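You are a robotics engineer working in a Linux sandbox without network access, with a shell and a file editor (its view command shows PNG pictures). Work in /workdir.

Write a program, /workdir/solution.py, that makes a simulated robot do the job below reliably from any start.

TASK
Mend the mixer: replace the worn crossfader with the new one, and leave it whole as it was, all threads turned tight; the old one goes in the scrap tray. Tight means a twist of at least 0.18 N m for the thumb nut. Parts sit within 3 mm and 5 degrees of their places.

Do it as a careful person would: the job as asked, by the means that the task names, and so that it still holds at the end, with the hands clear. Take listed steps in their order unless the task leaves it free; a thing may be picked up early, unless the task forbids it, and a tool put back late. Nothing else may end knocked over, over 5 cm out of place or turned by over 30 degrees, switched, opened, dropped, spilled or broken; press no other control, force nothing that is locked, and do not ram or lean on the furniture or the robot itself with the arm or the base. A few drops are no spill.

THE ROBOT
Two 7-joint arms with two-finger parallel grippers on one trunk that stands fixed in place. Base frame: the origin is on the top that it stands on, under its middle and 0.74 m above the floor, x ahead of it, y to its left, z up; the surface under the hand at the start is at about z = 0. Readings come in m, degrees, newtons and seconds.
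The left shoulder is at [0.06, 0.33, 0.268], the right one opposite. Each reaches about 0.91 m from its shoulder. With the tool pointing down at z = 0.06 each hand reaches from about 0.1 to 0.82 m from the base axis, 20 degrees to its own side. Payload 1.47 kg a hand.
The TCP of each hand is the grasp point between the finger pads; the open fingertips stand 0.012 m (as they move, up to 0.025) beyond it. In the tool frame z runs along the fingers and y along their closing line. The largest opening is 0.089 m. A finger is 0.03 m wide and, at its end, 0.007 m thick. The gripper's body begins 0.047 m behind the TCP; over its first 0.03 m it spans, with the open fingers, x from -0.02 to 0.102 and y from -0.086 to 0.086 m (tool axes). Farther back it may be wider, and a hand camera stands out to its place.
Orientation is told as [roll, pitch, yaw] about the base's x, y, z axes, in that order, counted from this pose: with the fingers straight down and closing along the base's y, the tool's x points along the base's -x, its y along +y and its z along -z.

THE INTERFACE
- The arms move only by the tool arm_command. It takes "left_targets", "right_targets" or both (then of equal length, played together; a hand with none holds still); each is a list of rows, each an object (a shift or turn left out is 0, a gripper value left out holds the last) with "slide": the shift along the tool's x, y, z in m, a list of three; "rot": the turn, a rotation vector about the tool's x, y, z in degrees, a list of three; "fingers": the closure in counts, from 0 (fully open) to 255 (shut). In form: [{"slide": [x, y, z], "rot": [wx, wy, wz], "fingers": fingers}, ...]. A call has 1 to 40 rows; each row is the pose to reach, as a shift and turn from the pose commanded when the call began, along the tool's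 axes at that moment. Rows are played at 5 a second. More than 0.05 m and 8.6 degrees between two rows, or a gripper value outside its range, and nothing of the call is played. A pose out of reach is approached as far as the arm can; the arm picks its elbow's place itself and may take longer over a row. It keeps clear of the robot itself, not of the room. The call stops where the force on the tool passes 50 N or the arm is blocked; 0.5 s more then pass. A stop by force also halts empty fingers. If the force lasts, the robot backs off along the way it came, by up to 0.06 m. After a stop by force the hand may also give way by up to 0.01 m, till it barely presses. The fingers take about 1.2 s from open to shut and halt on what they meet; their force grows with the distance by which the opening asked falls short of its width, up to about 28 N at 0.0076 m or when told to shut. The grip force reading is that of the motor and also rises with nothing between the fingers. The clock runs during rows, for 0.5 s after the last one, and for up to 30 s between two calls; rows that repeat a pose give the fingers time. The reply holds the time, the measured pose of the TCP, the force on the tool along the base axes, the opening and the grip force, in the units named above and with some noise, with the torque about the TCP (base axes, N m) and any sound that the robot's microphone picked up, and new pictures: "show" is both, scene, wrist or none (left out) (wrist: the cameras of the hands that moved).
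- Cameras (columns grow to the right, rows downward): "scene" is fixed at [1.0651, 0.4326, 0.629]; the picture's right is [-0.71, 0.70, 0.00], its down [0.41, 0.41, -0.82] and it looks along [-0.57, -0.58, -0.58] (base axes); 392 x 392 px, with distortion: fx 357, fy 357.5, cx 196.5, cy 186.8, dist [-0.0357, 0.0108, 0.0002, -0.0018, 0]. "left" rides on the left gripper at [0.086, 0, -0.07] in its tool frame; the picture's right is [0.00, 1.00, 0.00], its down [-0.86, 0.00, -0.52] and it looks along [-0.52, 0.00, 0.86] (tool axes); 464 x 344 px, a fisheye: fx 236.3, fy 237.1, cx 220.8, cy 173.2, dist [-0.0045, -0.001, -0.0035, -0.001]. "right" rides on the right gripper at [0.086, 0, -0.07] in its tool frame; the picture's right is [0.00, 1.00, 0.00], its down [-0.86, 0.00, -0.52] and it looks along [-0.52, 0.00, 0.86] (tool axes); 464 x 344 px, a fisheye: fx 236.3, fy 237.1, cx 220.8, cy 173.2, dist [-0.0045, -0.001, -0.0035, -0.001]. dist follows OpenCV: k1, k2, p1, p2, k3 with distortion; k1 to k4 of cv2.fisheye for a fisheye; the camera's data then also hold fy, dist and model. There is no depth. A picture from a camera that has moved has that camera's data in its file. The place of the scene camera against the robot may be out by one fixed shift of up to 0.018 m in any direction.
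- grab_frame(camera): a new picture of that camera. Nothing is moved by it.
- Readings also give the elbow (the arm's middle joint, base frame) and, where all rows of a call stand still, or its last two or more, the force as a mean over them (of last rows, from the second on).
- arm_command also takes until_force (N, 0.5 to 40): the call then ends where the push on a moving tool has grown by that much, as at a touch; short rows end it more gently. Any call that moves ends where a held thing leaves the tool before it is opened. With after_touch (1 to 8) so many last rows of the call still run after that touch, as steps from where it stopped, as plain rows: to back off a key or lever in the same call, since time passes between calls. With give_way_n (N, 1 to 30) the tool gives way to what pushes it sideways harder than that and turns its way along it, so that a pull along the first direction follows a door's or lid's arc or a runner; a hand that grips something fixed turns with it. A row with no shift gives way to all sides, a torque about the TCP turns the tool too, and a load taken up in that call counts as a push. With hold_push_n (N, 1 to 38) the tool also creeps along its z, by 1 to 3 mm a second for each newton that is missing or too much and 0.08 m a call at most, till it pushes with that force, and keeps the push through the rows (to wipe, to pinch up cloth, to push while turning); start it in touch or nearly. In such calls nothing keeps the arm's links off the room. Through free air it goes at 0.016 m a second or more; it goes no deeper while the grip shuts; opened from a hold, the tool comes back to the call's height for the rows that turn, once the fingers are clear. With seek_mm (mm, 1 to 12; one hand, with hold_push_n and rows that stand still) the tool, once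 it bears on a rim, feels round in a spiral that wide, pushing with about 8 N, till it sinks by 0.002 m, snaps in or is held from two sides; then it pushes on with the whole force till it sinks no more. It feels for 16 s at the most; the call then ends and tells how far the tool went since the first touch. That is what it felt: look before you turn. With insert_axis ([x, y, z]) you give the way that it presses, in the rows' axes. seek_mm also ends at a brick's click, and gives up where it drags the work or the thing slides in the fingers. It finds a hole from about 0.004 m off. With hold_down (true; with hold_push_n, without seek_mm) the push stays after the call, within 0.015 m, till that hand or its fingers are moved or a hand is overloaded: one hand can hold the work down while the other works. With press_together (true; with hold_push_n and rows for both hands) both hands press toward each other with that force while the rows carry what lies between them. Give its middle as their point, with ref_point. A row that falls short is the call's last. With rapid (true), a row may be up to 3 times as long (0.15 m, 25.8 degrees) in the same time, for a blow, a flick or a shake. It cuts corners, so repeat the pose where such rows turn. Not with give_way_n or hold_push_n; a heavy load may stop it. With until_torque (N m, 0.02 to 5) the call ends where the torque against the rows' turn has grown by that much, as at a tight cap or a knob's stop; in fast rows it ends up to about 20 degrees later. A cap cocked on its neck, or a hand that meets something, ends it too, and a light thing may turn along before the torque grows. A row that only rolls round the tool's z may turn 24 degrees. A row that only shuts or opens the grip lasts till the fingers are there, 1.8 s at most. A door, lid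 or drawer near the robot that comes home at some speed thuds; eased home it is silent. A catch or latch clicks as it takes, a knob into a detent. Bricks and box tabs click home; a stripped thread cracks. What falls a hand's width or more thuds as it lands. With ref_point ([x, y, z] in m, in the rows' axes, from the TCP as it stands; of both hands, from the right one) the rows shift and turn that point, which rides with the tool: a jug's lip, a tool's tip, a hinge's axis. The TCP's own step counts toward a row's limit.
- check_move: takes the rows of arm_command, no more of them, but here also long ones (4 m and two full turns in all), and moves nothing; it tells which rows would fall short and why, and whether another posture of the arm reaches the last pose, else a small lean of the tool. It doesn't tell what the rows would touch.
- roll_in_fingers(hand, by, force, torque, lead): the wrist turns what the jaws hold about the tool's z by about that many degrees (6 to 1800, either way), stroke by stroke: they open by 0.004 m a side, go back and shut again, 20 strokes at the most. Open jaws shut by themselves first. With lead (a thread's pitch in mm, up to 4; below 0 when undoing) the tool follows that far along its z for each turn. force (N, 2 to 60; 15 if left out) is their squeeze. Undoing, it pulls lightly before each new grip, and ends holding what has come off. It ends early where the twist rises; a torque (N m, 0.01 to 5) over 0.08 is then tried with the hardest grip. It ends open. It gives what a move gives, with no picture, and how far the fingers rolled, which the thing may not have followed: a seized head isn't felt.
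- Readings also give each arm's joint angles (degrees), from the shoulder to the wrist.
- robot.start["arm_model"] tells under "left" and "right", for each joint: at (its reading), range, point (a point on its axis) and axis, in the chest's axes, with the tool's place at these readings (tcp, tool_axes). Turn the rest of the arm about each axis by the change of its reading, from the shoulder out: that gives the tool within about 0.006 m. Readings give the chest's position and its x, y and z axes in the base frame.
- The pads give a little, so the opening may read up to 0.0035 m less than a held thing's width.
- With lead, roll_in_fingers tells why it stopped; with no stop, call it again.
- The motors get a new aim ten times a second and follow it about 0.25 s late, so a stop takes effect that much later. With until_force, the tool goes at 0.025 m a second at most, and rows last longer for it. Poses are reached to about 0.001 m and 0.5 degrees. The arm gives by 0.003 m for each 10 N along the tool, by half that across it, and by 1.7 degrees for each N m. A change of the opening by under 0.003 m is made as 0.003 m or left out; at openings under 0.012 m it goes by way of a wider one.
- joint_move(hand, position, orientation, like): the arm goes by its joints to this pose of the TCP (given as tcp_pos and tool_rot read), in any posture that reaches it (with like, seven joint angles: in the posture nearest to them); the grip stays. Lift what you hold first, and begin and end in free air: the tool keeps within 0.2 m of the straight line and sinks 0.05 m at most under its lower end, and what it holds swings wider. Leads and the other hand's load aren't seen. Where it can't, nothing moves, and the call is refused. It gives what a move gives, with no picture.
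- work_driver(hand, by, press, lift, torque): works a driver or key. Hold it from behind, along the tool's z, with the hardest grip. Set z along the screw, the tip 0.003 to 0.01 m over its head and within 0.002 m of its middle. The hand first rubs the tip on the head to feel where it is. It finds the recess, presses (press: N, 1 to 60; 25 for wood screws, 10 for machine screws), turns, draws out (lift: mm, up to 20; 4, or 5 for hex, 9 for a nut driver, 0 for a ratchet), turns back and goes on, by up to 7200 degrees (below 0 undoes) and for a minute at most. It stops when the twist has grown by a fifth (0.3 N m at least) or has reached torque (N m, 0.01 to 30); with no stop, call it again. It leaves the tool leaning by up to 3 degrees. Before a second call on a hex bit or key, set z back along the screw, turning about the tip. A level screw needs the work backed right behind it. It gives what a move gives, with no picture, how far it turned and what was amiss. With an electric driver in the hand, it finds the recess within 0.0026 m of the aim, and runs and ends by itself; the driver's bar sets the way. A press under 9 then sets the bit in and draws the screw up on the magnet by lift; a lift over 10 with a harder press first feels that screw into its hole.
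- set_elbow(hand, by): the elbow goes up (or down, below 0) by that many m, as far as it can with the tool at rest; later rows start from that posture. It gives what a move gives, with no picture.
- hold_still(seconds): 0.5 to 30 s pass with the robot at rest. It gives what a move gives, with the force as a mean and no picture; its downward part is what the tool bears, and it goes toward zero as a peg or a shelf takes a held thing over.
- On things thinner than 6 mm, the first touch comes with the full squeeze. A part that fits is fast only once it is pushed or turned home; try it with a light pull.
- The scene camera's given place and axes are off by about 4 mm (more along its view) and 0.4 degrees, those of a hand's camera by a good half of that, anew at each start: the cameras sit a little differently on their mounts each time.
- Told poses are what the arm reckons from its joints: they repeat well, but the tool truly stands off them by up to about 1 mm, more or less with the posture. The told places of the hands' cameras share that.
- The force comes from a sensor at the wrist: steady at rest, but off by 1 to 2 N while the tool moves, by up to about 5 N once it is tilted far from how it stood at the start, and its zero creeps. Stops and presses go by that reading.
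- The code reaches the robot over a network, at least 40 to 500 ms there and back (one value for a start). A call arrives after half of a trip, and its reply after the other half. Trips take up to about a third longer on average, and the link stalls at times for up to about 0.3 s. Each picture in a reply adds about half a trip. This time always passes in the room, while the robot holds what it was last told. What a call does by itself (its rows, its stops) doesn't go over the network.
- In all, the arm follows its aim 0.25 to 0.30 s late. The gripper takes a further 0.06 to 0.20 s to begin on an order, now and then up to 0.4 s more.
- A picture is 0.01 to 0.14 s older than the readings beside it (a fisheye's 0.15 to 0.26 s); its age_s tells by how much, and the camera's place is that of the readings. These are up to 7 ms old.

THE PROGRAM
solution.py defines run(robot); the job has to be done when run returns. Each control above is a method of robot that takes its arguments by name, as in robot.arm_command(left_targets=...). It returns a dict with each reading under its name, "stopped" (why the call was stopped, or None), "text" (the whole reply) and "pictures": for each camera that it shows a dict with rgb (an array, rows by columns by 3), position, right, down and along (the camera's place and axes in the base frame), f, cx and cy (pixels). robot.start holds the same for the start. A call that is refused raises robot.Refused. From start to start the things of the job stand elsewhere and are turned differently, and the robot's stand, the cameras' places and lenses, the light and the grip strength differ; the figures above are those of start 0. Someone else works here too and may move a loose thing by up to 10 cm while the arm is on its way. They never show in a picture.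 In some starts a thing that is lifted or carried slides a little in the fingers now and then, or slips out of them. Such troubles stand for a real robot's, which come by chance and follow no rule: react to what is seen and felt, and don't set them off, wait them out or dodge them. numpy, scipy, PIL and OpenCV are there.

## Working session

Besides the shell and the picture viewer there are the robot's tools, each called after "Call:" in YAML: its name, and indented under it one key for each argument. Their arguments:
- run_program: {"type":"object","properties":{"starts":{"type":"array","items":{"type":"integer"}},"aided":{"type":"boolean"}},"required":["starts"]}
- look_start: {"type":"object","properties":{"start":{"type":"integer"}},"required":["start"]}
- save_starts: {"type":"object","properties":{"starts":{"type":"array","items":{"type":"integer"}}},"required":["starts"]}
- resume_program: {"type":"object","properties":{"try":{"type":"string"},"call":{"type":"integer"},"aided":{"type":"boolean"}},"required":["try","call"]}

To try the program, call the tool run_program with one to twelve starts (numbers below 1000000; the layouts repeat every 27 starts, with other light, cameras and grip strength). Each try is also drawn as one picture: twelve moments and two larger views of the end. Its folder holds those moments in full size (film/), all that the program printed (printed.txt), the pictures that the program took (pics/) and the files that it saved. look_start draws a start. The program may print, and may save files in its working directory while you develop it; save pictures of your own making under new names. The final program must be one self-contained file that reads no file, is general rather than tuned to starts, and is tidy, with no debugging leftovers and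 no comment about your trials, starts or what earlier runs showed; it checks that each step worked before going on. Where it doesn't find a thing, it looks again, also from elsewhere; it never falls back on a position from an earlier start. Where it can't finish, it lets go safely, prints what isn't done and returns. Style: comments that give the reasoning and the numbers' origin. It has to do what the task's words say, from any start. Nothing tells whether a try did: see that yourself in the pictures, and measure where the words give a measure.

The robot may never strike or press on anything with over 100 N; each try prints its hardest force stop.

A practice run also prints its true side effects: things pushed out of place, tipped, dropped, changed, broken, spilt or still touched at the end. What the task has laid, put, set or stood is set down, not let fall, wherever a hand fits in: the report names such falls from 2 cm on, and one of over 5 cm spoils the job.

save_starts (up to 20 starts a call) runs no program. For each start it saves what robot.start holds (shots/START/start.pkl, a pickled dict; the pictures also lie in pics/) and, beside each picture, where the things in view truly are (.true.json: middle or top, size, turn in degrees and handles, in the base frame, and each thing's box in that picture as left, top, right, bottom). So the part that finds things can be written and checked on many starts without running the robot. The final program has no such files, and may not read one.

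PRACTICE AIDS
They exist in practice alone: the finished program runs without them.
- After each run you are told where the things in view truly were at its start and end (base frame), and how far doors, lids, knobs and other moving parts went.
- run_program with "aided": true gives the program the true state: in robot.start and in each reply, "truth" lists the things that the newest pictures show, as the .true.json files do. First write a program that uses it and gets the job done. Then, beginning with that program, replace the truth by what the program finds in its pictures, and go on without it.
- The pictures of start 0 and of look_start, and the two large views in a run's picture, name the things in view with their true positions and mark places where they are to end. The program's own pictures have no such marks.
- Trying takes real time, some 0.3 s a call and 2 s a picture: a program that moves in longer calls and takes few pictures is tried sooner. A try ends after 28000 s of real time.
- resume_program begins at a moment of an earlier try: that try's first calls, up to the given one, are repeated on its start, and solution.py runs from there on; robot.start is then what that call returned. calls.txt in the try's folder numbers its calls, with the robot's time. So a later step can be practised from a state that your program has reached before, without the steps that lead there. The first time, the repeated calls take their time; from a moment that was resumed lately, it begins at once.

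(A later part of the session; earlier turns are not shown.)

```bash
cd /workdir && wc -l dev/src/*.py && cat dev/build.sh && cat dev/src/g_job.py
```

```text
   166 dev/src/a_geometry.py
    92 dev/src/b_robot_model.py
   264 dev/src/c_vision.py
   291 dev/src/d_things.py
   227 dev/src/e_arm.py
   460 dev/src/f_scene.py
   677 dev/src/g_job.py
  2177 total
#!/bin/bash
# build.sh [harness files...] : concatenates the modules into solution.py (and dev/sol.py for offline use)
cd /workdir; cat dev/src/[a-z]_*.py > dev/sol.py; cat dev/sol.py "$@" > solution.py


# --------------------------------------------------------------------------- the job

TIGHT = 0.26  # the 0.18 asked for, with room for the sensor's noise and zero
BRACE = 25  # on the mixer's middle, this keeps it down against a pull of as much
FIRM = 30  # to click a part home or draw it off; at about 35 N it would slide in the fingers
TRIES = 7  # for each step; from the third on, things are looked at from other sides


class Job(Scene):

    def __init__(self, robot):
        super().__init__(robot)
        self.plate_place = None

    def holder(self, part):
        return next((arm for arm in self.arms.values() if arm.held is part), None)

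    def over_seat(self, part):
        return bool(part.T[2, 2] > 0.9 and norm((part.T - self.mixer @ part.seat)[:2, 3]) < 6)

    def mark_fitted(self, part):
        part.fitted, part.T = True, self.mixer @ part.seat

    # ---- choosing

    def choices(self, part, T, usable=None, shifts=(None,)):
        """The hands and grips that can take the part at T, the easiest first."""
        obstacles, options = self.obstacles(part), []
        for arm, grip in product(self.arms.values(), part.grips(T, shifts)):
            if arm.reaches(T @ grip.tool):
                posture = arm.posture(T @ grip.tool)
                options.append((posture.effort() + posture.stretch / 40, arm, grip))
        for _, arm, grip in sorted(options, key=lambda option: option[0]):
            if (self.workable(arm, grip, T, obstacles)
                    and (usable is None or usable(arm, grip))):
                yield arm, grip

    def first_workable(self, arm, grip, part, poses, lift=30):
        obstacles = self.obstacles(part)
        return next((T for T in poses if self.workable(arm, grip.plan, T, obstacles, lift)), None)

    def seat_for(self, arm, grip, part):
        """The part's pose on the mixer that this grip can reach, or None."""
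        if (part.seat @ grip.tool)[2, 2] > -0.8:
            return None
        yaws = part.yaws if self.failures > 1 else (0,)  # by preference the same way round as before
        seats = [self.mixer @ part.seat @ turn(Z, yaw) for yaw in yaws]
        return self.first_workable(arm, grip, part, seats)

    def tray_spot(self, arm, grip):
        """A pose of the worn fader in the tray that this grip can reach, or None."""
        poses = [self.tray @ self.worn.lying(x, y, TRAY_FLOOR, yaw, turn(X, lean))
                 for x, y in ((0, 0), (15, 0), (-15, 0), (0, 18), (0, -18))
                 for lean in (90, 270, 0, 15, -15) for yaw in (0, 180)]
        return self.first_workable(arm, grip, self.worn, poses, lift=45)

    def stroke(self, arm, grip, nut):
        """The widest range of the nut's yaw that this grip can turn it through."""
        obstacles, seat = self.obstacles(nut), self.mixer @ nut.seat
        free = [self.workable(arm, grip.plan, seat @ turn(Z, yaw), obstacles, lift=20)
                for yaw in range(0, 360, 10)]
        runs = [(next((n for n in range(36) if not free[(i + n) % 36]), 28), i) for i in range(36)]
        length, first = max(runs)
        return 10 * first, 10 * (first + min(length, 28) - 1)

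    def nut_grips(self, nut):
        """The hands and tilts that can turn a nut, fastest first. Only an upright tool can just roll."""
        seat, options = self.mixer @ nut.seat, []
        for arm in self.arms.values():
            for tilt in TILTS:
                grip = nut.grip(np.eye(4), 0, tilt)
                low, high = self.stroke(arm, grip, nut)
                if high - low >= 60:  # a new grip takes some 4 s
                    seconds = 4 / (high - low) + 0.4 / (ROW_TURN if tilt else ROW_ROLL)
                    stretch = arm.posture(seat @ turn(Z, (low + high) / 2) @ grip.tool).stretch
                    options.append((seconds + abs(stretch - 400) / 1e5 + abs(tilt) / 2000, arm, grip))
        if not options:
            raise GiveUp('no hand can turn a thumb nut')
        return [(arm, grip) for _, arm, grip in sorted(options, key=lambda option: option[0])]

    @cached_property
    def inland(self):
        """Cells of the table that were seen to be bare, and how far each is from one that was not."""
        xs, ys = np.arange(60, 900, 10), np.arange(-700, 700, 10)
        table = plan_view(self.overviews, ['table'], xs, ys, 0, self.things())['table'] > 0
        steps = cv2.distanceTransform(np.pad(table, 1).astype(np.uint8), cv2.DIST_L2, 5)[1:-1, 1:-1]
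        return np.array(list(product(xs, ys, [10])), float), 10 * steps.ravel()

    def free_cells(self, part):
        """Cells of the table, and the room that each has to its edge and to other things."""
        things, (cells, inland) = self.things(part), self.inland
        if part is not self.plate and self.plate.fitted and self.plate_place is not None:
            things += self.plate.shape.moved(self.plate_place)
        # Tall things have to stand farther off, for the hand.
        tall = (things + STAND).depth(cells + 60 * Z) - 25
        return cells, np.minimum.reduce([inland, things.depth(cells), tall])

    def parking(self, arm, grip, part, T, accept=None, swung=None):
        """A free place on the table, as near as may be, for a part that is held as at T.

        It is to lie the same way up as now, if the grip allows, or with the axes swung.
        """
        def fall(rest):  # a steeply tilted finger reaches lower than the part
            hand = gripper_shape(round(grip.width)).moved(part.lying(0, 0, 0, 0, rest) @ grip.tool)
            return max(1.5 - hand.bottom(), 0)

        rests = sorted(part.rests, key=lambda rest: -rest[2, :3] @ T[2, :3])
        rest = min(rests, key=lambda rest: fall(rest) > 12) if swung is None else swung
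        cells, room = self.free_cells(part)
        obstacles, helper, height = self.obstacles(part), self.other(arm), fall(rest)
        robot = STAND + helper.shape() if helper.pressing else STAND
        room = np.minimum(room, robot.depth(cells + 60 * Z) - 25)
        need = 90 if part is self.plate else part.half[0] + 32
        away = norm(cells[:, :2] - SHOULDER[arm.side][:2], axis=1)
        # The way is not to lead over the knobs: what slips there would be hard to get back.
        beyond = np.maximum(apply(inv(self.mixer), cells)[:, 1], 0) * (not part.large)
        cost = (norm(cells[:, :2] - T[:2, 3], axis=1) + 3 * np.maximum(away - 630, 0) + 1.5 * beyond
                - np.minimum(room - need, 20))
        nearest = np.minimum(*(norm(cells[:, :2] - s[:2], axis=1) for s in SHOULDER.values()))
        order = [i for i in np.argsort(cost) if room[i] > need and nearest[i] > 230 and away[i] < 690]
        spots = (part.lying(*cells[i, :2], height, yaw_of(T @ inv(rest)) + by, rest)
                 for i in order[:600:2] + order[600::9] for by in sorted(range(-180, 180, 15), key=abs))
        if part is self.plate:  # its corners need room too; the place kept for it comes first
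            tight = KDTree(cells[room < 15, :2])
            spots = (spot for spot in spots
                     if tight.query(apply(spot, PLATE_EDGES[::4, :3])[:, :2])[0].min() >= 7)
            spots = chain([self.plate_place] * (self.plate_place is not None), spots)
        refused = []  # asking is slow, so no spot is offered that is much like a refused one
        for spot in spots:
            if (not any(apart(spot, U) < 50 and spot[:3, 0] @ U[:3, 0] + spot[:3, 1] @ U[:3, 1] > 1.7
                        for U in refused)
                    and arm.reaches(spot @ grip.tool, slack=-12 if swung is None else -2)
                    and arm.posture(spot @ grip.tool).shape(grip.opening).gap(robot) > 20
                    and self.workable(arm, grip, spot, obstacles, lift=90)):
                if accept is None or accept(spot):
                    return spot
                refused.append(spot)
                if len(refused) > 250:
                    break
        return None

    def meeting(self, giver, grip, part, usable):
        """Where in the air the other hand can take a fader over: (its pose, the new grip), or None."""
        taker, obstacles = self.other(giver), self.obstacles(part)
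        held = gripper_shape(round(grip.opening)).moved(grip.tool)
        takes = [take for rest in part.rests for take in part.grips(rest)
                 if take.width in (18, 76) and take.width != grip.width
                 and min(gripper_shape(round(take.opening)).moved(backed(take.tool, back)).gap(held)
                         for back in (0, 30)) > 3]
        takes = sorted((take for take in takes if usable(taker, take)), key=lambda take: abs(take.tilt))
        for take, z in product(takes[:3], (90, 130, 180, 240, 320)):
            hands, options = ((giver, grip), (taker, take)), []
            for yaw, roll in product(range(0, 360, 15), (45, -45, 32, -32, 58, -58)):
                axes = turn(Z, yaw) @ turn(X, roll)
                ways = [(axes @ g.tool)[:3, 2] for g in (grip, take)]
                # The hands point down and towards each other.
                if max(way[2] for way in ways) > -0.4 or ways[0][1] * giver.sign > -0.18:
                    continue
                for x, y in product(range(250, 700, 70), range(-280, 281, 70)):
                    T = pose((x, y, z)) @ axes
                    if all(arm.reaches(T @ g.tool, slack=-12) for arm, g in hands):
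                        effort = sum(arm.posture(T @ g.tool).effort() for arm, g in hands)
                        options.append((effort + self.floor_at(T[:3, 3]), T))
            for _, T in sorted(options, key=lambda option: option[0]):
                sides = [[arm.posture(backed(T @ g.tool, back)) for back in (0, 70)] for arm, g in hands]
                if (all(p.possible() and p.shape(OPEN).gap(obstacles) > 18 for p in chain(*sides))
                        and all(a.shape(grip.opening).gap(b.shape(take.opening)) > (3 if k == 0 else 16)
                                for k, (a, b) in enumerate(product(*sides)))):
                    return T, take
        return None

    # ---- taking and putting

    def grasp(self, arm, grip, part, T=None):
        """Closes the fingers on a part that stands at T."""
        T = part.T if T is None else T
        goal = T @ grip.tool
        self.approach(arm, grip, part, T)
        if arm.move(goal, 5, until_force=6) and apart(arm.T, goal) < 2.5:
            arm.move(backed(arm.T, 1))  # the tips met what the part stands on
        if apart(arm.T, goal) < 4:
            arm.tare()
            arm.play([SHUT])
        if not -3.5 < arm.width - grip.width < 2.5:
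            part.fitted, part.settled = False, True  # so that it is looked for
            part.misses.append(T)
            raise Trouble(f'the fingers did not close on the {part.name}')
        # The fingers centre it and set it straight; along them it lies where it was seen.
        missed = (inv(goal) @ arm.T)[:3, 3] * (1, 0, 1)
        return Grip(grip.tool @ pose(missed), grip.width, grip.tilt, grip.opening, grip)

    def approach(self, arm, grip, part, T):
        goal = backed(T @ grip.tool, 34)
        if apart(arm.aim, goal) > 6:
            self.travel(arm, goal, grip.opening)
        if part.fitted:
            arm.settle(goal)

    def take(self, arm, grip, part):
        arm.held, arm.grip = part, grip
        part.fitted = part.settled = False
        part.misses.clear()

    def fingertips(self, point, obstacles):
        """The hands and tool poses that can touch a point from above, shut; the easiest first."""
        options = []
        for arm, yaw, lean, roll in product(self.arms.values(), range(0, 360, 15),
                                            (0, 15, 30, 45, 60), (0, 90, 270)):
            axes = turn(Z, yaw) @ turn(Y, lean) @ turn(Z, roll) @ DOWN
            edge = np.sign(axes[2, :2].round(3)) * (15, 7)  # the tips touch with their lowest edge
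            T = pose(point) @ axes @ pose((*edge, -tip_length(0)))
            if all(arm.reaches(U) and arm.posture(U).shape(0).gap(obstacles) > 2
                   for U in (T, raised(T, 25))):
                options.append((arm.posture(T).effort(), arm, T))
        return [(arm, T) for _, arm, T in sorted(options, key=lambda option: option[0])]

    def dragging(self, part):
        """How to get a part to where a grip fits: (hand, its pose on the part, the shift), or None."""
        obstacles, (cells, inland), ways = self.obstacles(part), self.inland, []
        top = np.r_[part.T[:2, 3], part.shape.moved(part.T).top()]
        for far, way in product((25, 50, 75), np.c_[circle(0, 0, 1, 16), np.zeros(16)]):
            shifts = [pose(by * way) for by in np.arange(far, 0, -8)]
            if (self.floor_at(top + (far + 15) * way) == self.floor_at(top) and all(
                    part.shape.moved(raised(S @ part.T, 3)).gap(obstacles) > -1 for S in shifts)):
                # It will not follow exactly, so the more grips and the more table there, the better.
                grips = len(list(islice(self.choices(part, shifts[0] @ part.T), 10)))
                table = min(inland[norm(cells - top - far * way, axis=1).argmin()], 50)
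                ways += [(far / 25 - grips - table / 5, shifts)] * (grips > 0)
        for (_, shifts), (arm, T) in product(sorted(ways, key=lambda way: way[0]),
                                             self.fingertips(top, obstacles)):
            if all(arm.reaches(S @ T) and arm.posture(S @ T).shape(0).gap(obstacles) > 2 for S in shifts):
                return arm, T, shifts[0]
        return None

    def drag(self, part):
        """Draws a part out of a tight spot under shut fingertips, which hold better than the table."""
        plan = self.dragging(part)
        part.misses.append(part.T)
        if plan is None:
            raise Trouble(f'no hand can get at the {part.name}')
        arm, T, shift = plan
        self.travel(self.use(arm), raised(T, 25), SHUT)
        if arm.lower(T, 7, 3) is None:
            raise Trouble(f'the {part.name} is not under the fingers')
        arm.move(raised(arm.aim, -1.5))
        arm.move(shift @ arm.aim, 5, until_force=12)
        arm.move(raised(arm.aim, 25), 10)
        part.T = shift @ part.T

    def fetch(self, part, usable=lambda arm, grip: True):
        """Picks up a loose part with a usable grip, first moving it to where there is one."""
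        def righting(arm, grip):
            return grip.tilt == TILTS[-1] and grip.swung(90)[2, 2] > part.T[2, 2] + 0.5

        def serves(arm, grip):  # that does not hang on where the part lies, so once is enough to ask
< truncated lines 270-382 >
...d helper.reaches(raised(T, 30), slack=7)]

    def plan_pull(self, part):
        """The hand and grip for a pull, and the other hand's brace: the mixer is too light for it."""
        choices, braces = list(islice(self.choices(part, part.T), 16)), {}
        if not choices:
            raise GiveUp(f'no hand can get at the {part.name}')
        for arm, grip in choices if part is not self.plate else ():
            helper, goal = self.other(arm), part.T @ grip.tool
            busy = union(arm.posture(T).shape(grip.opening)
                         for T in (goal, backed(goal, 34), raised(goal, 45)))
            if helper not in braces:
                braces[helper] = [(T, helper.posture(T).shape(0)) for T in self.braces(helper, part)]
            clear = [T for T, body in braces[helper] if body.gap(busy) > 14]
            if clear:
                kept = [T for T in clear if helper.pressing and apart(T, helper.T) < 8]
                return arm, grip, (kept or clear)[0]
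        return *choices[0], None

    def hold_down(self, helper, T):
        """Presses by position: the arm then acts as a spring and pushes back as hard as needed."""
        self.travel(helper, raised(T, 30), SHUT)
        helper.pressing = True
        met = helper.lower(T, 8, 4)
        if met is None or abs(met) > 7:
            raise Trouble('the mixer is not under the helping hand')
        helper.bear(BRACE)

    # ---- taking apart

    def pull_off(self, part):
        """Draws a cap, the plate or the worn fader straight up from its seat."""
        arm, grip, brace = self.plan_pull(part)
        helper = self.other(arm)
        if brace is None or not helper.pressing or apart(brace, helper.T) > 8:
            self.retire(helper)
            self.locate_mixer(arm, part.T @ grip.tool)
            arm, grip, brace = self.plan_pull(part)
            helper = self.other(arm)
        for _ in range(2):  # where one hand bars the other's way, they come in the other order
            if brace is not None and not helper.pressing:
                self.hold_down(helper, brace)
            self.approach(self.use(arm), grip, part, part.T)
        if brace is not None and not helper.pressing:
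            raise Trouble("the hands are in each other's way")
        if not self.mixer_in_sight(arm):
            raise Trouble('the mixer is not where it was')
        self.take(arm, self.grasp(arm, grip, part), part)
        if helper.pressing:  # every stop, even at a touch, takes the push off both hands
            helper.play([helper.aim])
            helper.bear(BRACE)
        start = arm.T
        if not arm.draw(FIRM):
            arm.move(start, 3)
            arm.let_go()
            self.mark_fitted(part)
            raise Trouble(f'the {part.name} does not come off')
        arm.aim = arm.T
        arm.move(raised(start, 42), 10)
        return arm

    def turn_nut(self, arm, grip, nut, start, end, step=ROW_ROLL, **options):
        """Turns the nut from one yaw towards another along its thread; gives the yaw reached."""
        yaws = sweep_yaws(start, end, min(step, ROW_TURN) if grip.tilt else step)
        if arm.play([nut.tool_at(grip, yaw, yaw - start) for yaw in yaws], **options):
            middle = (start + end) / 2
            end = middle + yaw_of(inv(nut.T @ turn(Z, middle)) @ arm.T @ inv(grip.tool))
        nut.undone += end - start
        return end

    def regrip(self, arm, grip, nut, start, end):
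        yaws = sweep_yaws(start, end, ROW_TURN if grip.tilt else ROW_ROLL)
        stopped = arm.play([grip.opening] + [nut.tool_at(grip, yaw) for yaw in yaws] + [SHUT])
        if stopped or abs(arm.width - grip.width) > 3:
            raise Trouble('the nut is no longer between the fingers')
        if norm(arm.load[:2]) > 6:  # the hand gives way to the stud, or it would drag the mixer
            before = arm.aim
            arm.bear(0)
            nut.T = pose((arm.aim - before)[:3, 3]) @ nut.T

    def grasp_nut(self, nut, undoing):
        """Takes hold of a nut on its stud at one end of the stroke; gives hand, grip and stroke."""
        arm, grip = self.nut_grips(nut)[0]
        self.retire(self.other(arm))
        self.locate_mixer(arm, nut.tool_at(grip, self.stroke(arm, grip, nut)[0 if undoing else 1]))
        low, high = self.stroke(arm, grip, nut)
        self.grasp(arm, grip, nut, nut.tool_at(grip, low if undoing else high) @ inv(grip.tool))
        return arm, grip, low, high

    def unscrew(self, nut):
        """Turns stroke by stroke; near the thread's end a light pull tells when the nut is free."""
        arm, grip, low, high = self.grasp_nut(nut, undoing=True)
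        while nut.undone < 2 * nut.thread:
            yaw = self.turn_nut(arm, grip, nut, low, high)
            if nut.undone > nut.thread - 100 and not arm.tug():
                if not arm.move(raised(nut.tool_at(grip, yaw), 14), 3, until_force=6):
                    self.take(arm, grip, nut)
                    arm.move(raised(arm.aim, 18), 10)
                    return arm
            self.regrip(arm, grip, nut, yaw, low)
        raise GiveUp('a thumb nut does not come off')

    def free(self, part):
        """Gets a part into a hand from wherever it is."""
        if part.fitted:
            return self.unscrew(part) if part in self.nuts else self.pull_off(part)
        return self.holder(part) or self.fetch(part)

    def put_aside(self, part):
        """Takes a part off the mixer and sets it on a free spot of the table."""
        if self.plate_place is None:  # the largest part chooses first
            arm, grip = next(self.choices(self.plate, self.plate.T), (None, None))
            self.plate_place = arm and self.parking(arm, grip, self.plate, self.plate.T)
            if self.plate_place is None:
                raise GiveUp('the plate cannot be reached, or there is no room for it')
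        self.park(self.free(part))

    def scrap(self, worn):
        """Sets the worn fader down in the tray, unless it is seen to lie there already."""
        def usable(arm, grip):
            return self.tray_spot(arm, grip) is not None

        if self.holder(worn):  # it would not go as it was held
            self.park(self.holder(worn))
        if not worn.fitted:
            self.find(worn, self.nearest(worn.T[:3, 3]))
            if self.floor_at(worn.T[:3, 3]) == TRAY_FLOOR and worn.T[2, 3] < 23:
                return
        arm = self.free(worn)
        if self.other(arm).pressing:
            self.retire(self.other(arm))
        if not usable(arm, arm.grip):
            arm = self.hand_over(arm, usable)
        self.locate_tray(arm)
        spot = self.tray_spot(arm, arm.grip)
        if spot is None:
            raise Trouble('the tray is out of reach')
        self.set_down(arm, spot, 45)

    # ---- putting together

    def offer(self, arm, seat):
        """Brings the held part over a seat on the mixer and lowers it to a touch; gives its goal."""
        part = arm.held
        for looked in (False, True):
            self.travel(arm, raised(self.mixer @ seat @ arm.grip.tool, part.entry + 14))
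            if part is self.plate or looked or self.mixer_in_sight(arm):
                break
            self.locate_mixer(arm)
        if part is self.plate:
            self.check_hold(arm)
        goal = self.mixer @ seat @ arm.grip.tool
        arm.settle(raised(goal, part.entry + 5))
        arm.lower(goal, 3, 5 if part is self.plate else 3.5)
        return goal

    def push_on(self, part):
        """Fits a cap, the new fader or the plate."""
        def usable(arm, grip):
            return self.seat_for(arm, grip, part) is not None

        def passable(arm, grip):
            return usable(arm, grip) or (grip.width == 76 and self.meeting(arm, grip, part, usable))

        def home():  # the plate has no catch, but sinks to its level only over both studs
            return arm.T[2, 3] - goal[2, 3] < 2 if part is self.plate else 'snap' in arm.heard

        if part.fitted or self.holder(part):  # the last try went wrong: begin afresh
            self.park(self.free(part))
        if part is self.plate:  # once in the hand, it hides the mixer
            self.locate_mixer(self.nearest(self.mixer[:3, 3]))
        arm = self.fetch(part, passable if part is self.new else usable)
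        if not usable(arm, arm.grip):
            arm = self.hand_over(arm, usable)
        seat = self.seat_for(arm, arm.grip, part)
        if seat is None:
            raise Trouble(f'the seat of the {part.name} is out of reach')
        goal = self.offer(arm, inv(self.mixer) @ seat)
        for force in (FIRM, FIRM + 8):
            if not home():
                arm.seek(10 if part is self.plate else force)
            if not home() and part is not self.plate:  # the search may end before the catch takes
                arm.bear(force)
                arm.bear(0)
        if not (home() or arm.tug()):
            raise Trouble(f'the {part.name} does not go home')
        arm.let_go()
        self.mark_fitted(part)

    def start_nut(self, nut):
        """Sets a nut on its stud and turns it till the thread holds; gives hand, grip and stroke."""
        ways = [(arm, grip.tilt) for arm, grip in self.nut_grips(nut)]
        steepest = abs(ways[0][1]) + 8 * self.failures  # the more upright, the more surely it starts
        handy = {(arm, grip.tilt) for arm, grip in self.choices(nut, nut.T)}
        way = next((way for way in ways if way in handy and abs(way[1]) <= steepest), ways[0])
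        arm = self.fetch(nut, lambda arm, grip: (arm, grip.tilt) == way)
        grip, (low, high) = arm.grip, self.stroke(arm, arm.grip, nut)
        for _ in range(3):
            goal = raised(self.offer(arm, nut.seat @ turn(Z, high)), nut.thread * nut.climb)
            if arm.T[2, 3] - goal[2, 3] > 1.4:  # it stands on the stud's tip, 2.7 mm above the thread
                arm.seek(5)
            if abs(arm.T[2, 3] - goal[2, 3]) < 2:
                # The stud has centred the nut, so its axis is now known by touch. The first turn
                # bears down a little, or the joints' play may lift it off again.
                arm.held, nut.undone = None, nut.thread
                nut.T = pose((arm.T - goal)[:3, 3] - 1.8 * Z) @ self.mixer @ nut.seat
                self.turn_nut(arm, grip, nut, high, low)
                nut.T = raised(nut.T, 1.5)
                arm.move(nut.tool_at(grip, low))
                if arm.tug():
                    nut.fitted, arm.grip = True, None
                    self.regrip(arm, grip, nut, low, high)
                    return arm, grip, low, high
                self.take(arm, grip, nut)
            arm.move(raised(arm.aim, 15), 5)
        raise Trouble('the nut does not take on its stud')

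    def screw_on(self, nut):
        """Runs a nut down its stud, then tightens it in small steps till the twist is read."""
        if self.holder(nut):  # it would not go on as it was held
            self.park(self.holder(nut))
        arm, grip, low, high = self.grasp_nut(nut, undoing=False) if nut.fitted else self.start_nut(nut)
        yaw, twists = high, []  # the twist after each small step since the nut met resistance
        # The fingers may slip over the nut's corners before the twist is full; then less will do.
        while max(twists, default=0) < (TIGHT if len(twists) < 12 else 0.21):
            if nut.undone < -nut.thread / 2:
                raise Trouble('the nut does not tighten')
            if yaw - low < 10:
                self.regrip(arm, grip, nut, yaw, high)
                yaw = high
            if twists and max(twists[-5:]) > 0.08:  # it now grows by 0.012 N m a degree
                yaw = self.turn_nut(arm, grip, nut, yaw, yaw - 4)
                twists.append(arm.twist(nut.T[:3, 3]))
            else:
                step = ROW_TURN if nut.undone - (yaw - low) < 200 else ROW_ROLL
                yaw = self.turn_nut(arm, grip, nut, yaw, low, step, until_torque=0.1)
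                twists = [0.1] if yaw > low or abs(arm.twist(nut.T[:3, 3])) > 0.06 else []
        arm.let_go()
        if nut.undone > nut.thread / 3:
            self.put_aside(nut)
            raise Trouble('the nut jammed high on its thread')
        nut.undone = 0
        self.mark_fitted(nut)

    # ---- the whole

    def recover(self):
        """Brings both hands into free air after trouble."""
        for arm in self.arms.values():
            part = arm.held
            if part and arm.width < arm.grip.width - 5:
                arm.held = None
                part.settled = self.over_seat(part)
                part.T = self.mixer @ part.seat if part.settled else self.fallen(part, part.T)
            if arm.pressing:
                self.retire(arm)
            elif arm.held:
                arm.move(raised(arm.aim, 30), 8)
            elif arm.T[2, 3] < 300:
                arm.let_go()

    def attempt(self, step, *arguments):
        """Does a step, if need be again and again. However it fails, the hands are freed first."""
        for self.failures in range(TRIES):
            try:
                return step(*arguments)
            except (Trouble, GiveUp, self.robot.Refused) as trouble:
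                for _ in range(2):
                    with suppress(Trouble, self.robot.Refused):
                        self.recover()
                        break
                if isinstance(trouble, GiveUp) or self.failures == TRIES - 1:
                    raise GiveUp(trouble) from None
                print('Trying again:', trouble)

    def steps(self):
        return ([(f'take off a {part.name}', self.put_aside, part) for part in (*self.caps, *self.nuts)]
                + [('take off the plate', self.put_aside, self.plate),
                   ('put the worn crossfader in the tray', self.scrap, self.worn),
                   ('fit the new crossfader', self.push_on, self.new),
                   ('put the plate back', self.push_on, self.plate)]
                + [('tighten a thumb nut', self.screw_on, nut) for nut in self.nuts]
                + [(f'put a {cap.name} back', self.push_on, cap) for cap in self.caps[::-1]])

    def finish(self):
        """Sets down whatever is still held and draws both hands back."""
        for arm in sorted(self.arms.values(), key=lambda arm: not arm.held):
            try:
                if arm.held:
                    self.attempt(lambda: arm.held and self.park(arm))
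                self.attempt(self.retire, arm)
            except GiveUp as reason:
                print(f'The {arm.side} hand is not clear: {reason}.')


def run(robot):
    job = Job(robot)
    steps = job.steps()
    try:
        job.attempt(job.survey)
        while steps:
            job.attempt(*steps[0][1:])
            steps.pop(0)
        print('The crossfader is replaced.')
    except GiveUp as reason:
        print(f'Stopped: {reason}. Not done:', '; '.join(name for name, *_ in steps))
    finally:
        job.finish()
```

```bash
cd /workdir && sed -n 250,380p dev/src/g_job.py
```

```text
        part.T = shift @ part.T

    def fetch(self, part, usable=lambda arm, grip: True):
        """Picks up a loose part with a usable grip, first moving it to where there is one."""
        def righting(arm, grip):
            return grip.tilt == TILTS[-1] and grip.swung(90)[2, 2] > part.T[2, 2] + 0.5

        def serves(arm, grip):  # that does not hang on where the part lies, so once is enough to ask
            key = arm, grip.tool.tobytes()
            if key not in verdicts:
                verdicts[key] = usable(arm, grip)
            return verdicts[key]

        def wanted(T):
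            return next(self.choices(part, T, righting if part.toppled else serves), None)

        def choose():
            good = wanted(part.T)
            others = (self.choices(part, part.T, shifts=shifts) for shifts in ([None], [0], [-10, 10]))
            return good, good or next(chain(*others), None)

        verdicts = {}
        for _ in range(8):
            arm, grip = choose()[1] or (self.nearest(part.T[:3, 3]), None)
            self.find(part, arm, grip and part.T @ grip.tool)
            if self.over_seat(part):
                self.mark_fitted(part)
                raise Trouble(f'the {part.name} is on its seat, and may be fast there')
            good, some = choose()
            if not some:
                self.drag(part)
            if not some or some[0] is not arm:
                continue
            self.take(arm, self.grasp(self.use(arm), some[1], part), part)
            arm.move(raised(arm.aim, 25), 10)
            if good and not part.toppled:
                return arm
            if good:
                self.tip_over(arm)
            elif not self.park(arm, wanted):
                break
        raise Trouble(f'the {part.name} cannot be brought into a usable grip')

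    def set_down(self, arm, T, height=25):
        """Lowers the held part to T, and lets go only once it bears there."""
        part = arm.held
        self.travel(arm, raised(T @ arm.grip.tool, height))
        met = arm.lower(T @ arm.grip.tool, 10, 3.5)
        if part is self.plate and met is not None and met > 4:  # it hangs askew; a push sets it level
            met = arm.lower(T @ arm.grip.tool, 10, 10)
        if met is None or met > 10:
            raise Trouble(f'the {part.name} does not come to rest where it should')
        part.T, part.settled = pose((part.T - T)[:3, 3] * (1, 1, 0)) @ T, True
        arm.let_go()

    def park(self, arm, accept=None):
        """Puts the held part on the table, if it can in a pose that accept agrees to; tells if so."""
        spot = agreed = self.parking(arm, arm.grip, arm.held, arm.held.T, accept)
        if spot is None:
            self.retire(self.other(arm))
            spot = self.parking(arm, arm.grip, arm.held, arm.held.T)
        if spot is None:
            raise GiveUp(f'there is no room for the {arm.held.name}')
        self.set_down(arm, spot)
        return agreed is not None

    def tip_over(self, arm):
        """Sets the held part down swung so far that it tips on to its next face."""
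        part = arm.held
        for by in (84, 74, 64):
            spot = self.parking(arm, arm.grip, part, part.T, swung=arm.grip.swung(by))
            if spot is not None:
                self.set_down(arm, spot)
                part.T, part.settled = self.fallen(part, part.T), False
                return
        self.park(arm)

    def hand_over(self, giver, usable):
        """Passes a fader to the other hand in a usable grip; that is how it is turned upright."""
        part, taker = giver.held, self.other(giver)
        plan = self.meeting(giver, giver.grip.plan, part, usable)
        if plan is None:
            self.park(giver)
            raise Trouble(f'the hands cannot meet with the {part.name}')
        T, take = plan
        self.use(giver)
        self.travel(giver, T @ giver.grip.tool)
        giver.settle(T @ giver.grip.tool)
        self.travel(taker, backed(T @ take.tool, 70), take.opening)
        grip = self.grasp(taker, take, part)
        giver.held = giver.grip = None
        self.take(taker, grip, part)
        giver.play([min(giver.width + 14, OPEN)])
        giver.move(backed(giver.aim, 70))
        taker.play([taker.aim])
        self.retire(giver)
        return taker

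    def braces(self, helper, part):
        """Tool poses that press a shut hand on the mixer against a pull on the part, best first."""
        spots = [(x, y, PANEL) for x in (-85, -28, 0, 28, 85) for y in (25, 55, 85, 120)]
        if self.plate.fitted:
            spots += [(x, y, DECK) for x in (-85, 85) for y in (-55, -10)]
            spots += [(x, -120, DECK) for x in (-40, 40)]
        sides, options = [(100, X), (100, -X), (135, Y), (135, -Y)], []
        for spot in spots:
            # The push that keeps a mixer of 20 N from tipping over any side under a pull of 25 N.
            push = max((25 * (d - part.seat[:3, 3] @ n) - 20 * d) / (d - spot @ n) for d, n in sides)
            point = apply(self.mixer, spot)
            facing = np.degrees(np.arctan2(*(SHOULDER[helper.side] - point)[1::-1]))
            for lean, side, roll in product((20, 35, 50, 65), range(-60, 61, 20), (0, 90, 270)):
                axes = turn(Z, facing + side) @ turn(Y, lean) @ turn(Z, roll) @ DOWN
                corner = Z * (np.abs(axes[2, :2]) @ (15, 7))  # the tips touch with a corner
                T = backed(pose(point + corner) @ axes, tip_length(0))
                # An arm that is all but folded would swing its elbow down to get there.
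                if push < 45 and helper.reaches(T) and helper.posture(T).stretch > FOLDED + 40:
                    options.append((helper.posture(T).effort() + 3 * push, T))
        obstacles = self.obstacles()
        return [T for _, T in sorted(options, key=lambda option: option[0])
                if helper.posture(raised(T, 5)).shape(0).gap(obstacles) > 4
                and helper.reaches(raised(T, 30), slack=7)]

    def plan_pull(self, part):
        """The hand and grip for a pull, and the other hand's brace: the mixer is too light for it."""
        choices, braces = list(islice(self.choices(part, part.T), 16)), {}
        if not choices:
            raise GiveUp(f'no hand can get at the {part.name}')
        for arm, grip in choices if part is not self.plate else ():
            helper, goal = self.other(arm), part.T @ grip.tool
            busy = union(arm.posture(T).shape(grip.opening)
                         for T in (goal, backed(goal, 34), raised(goal, 45)))
```

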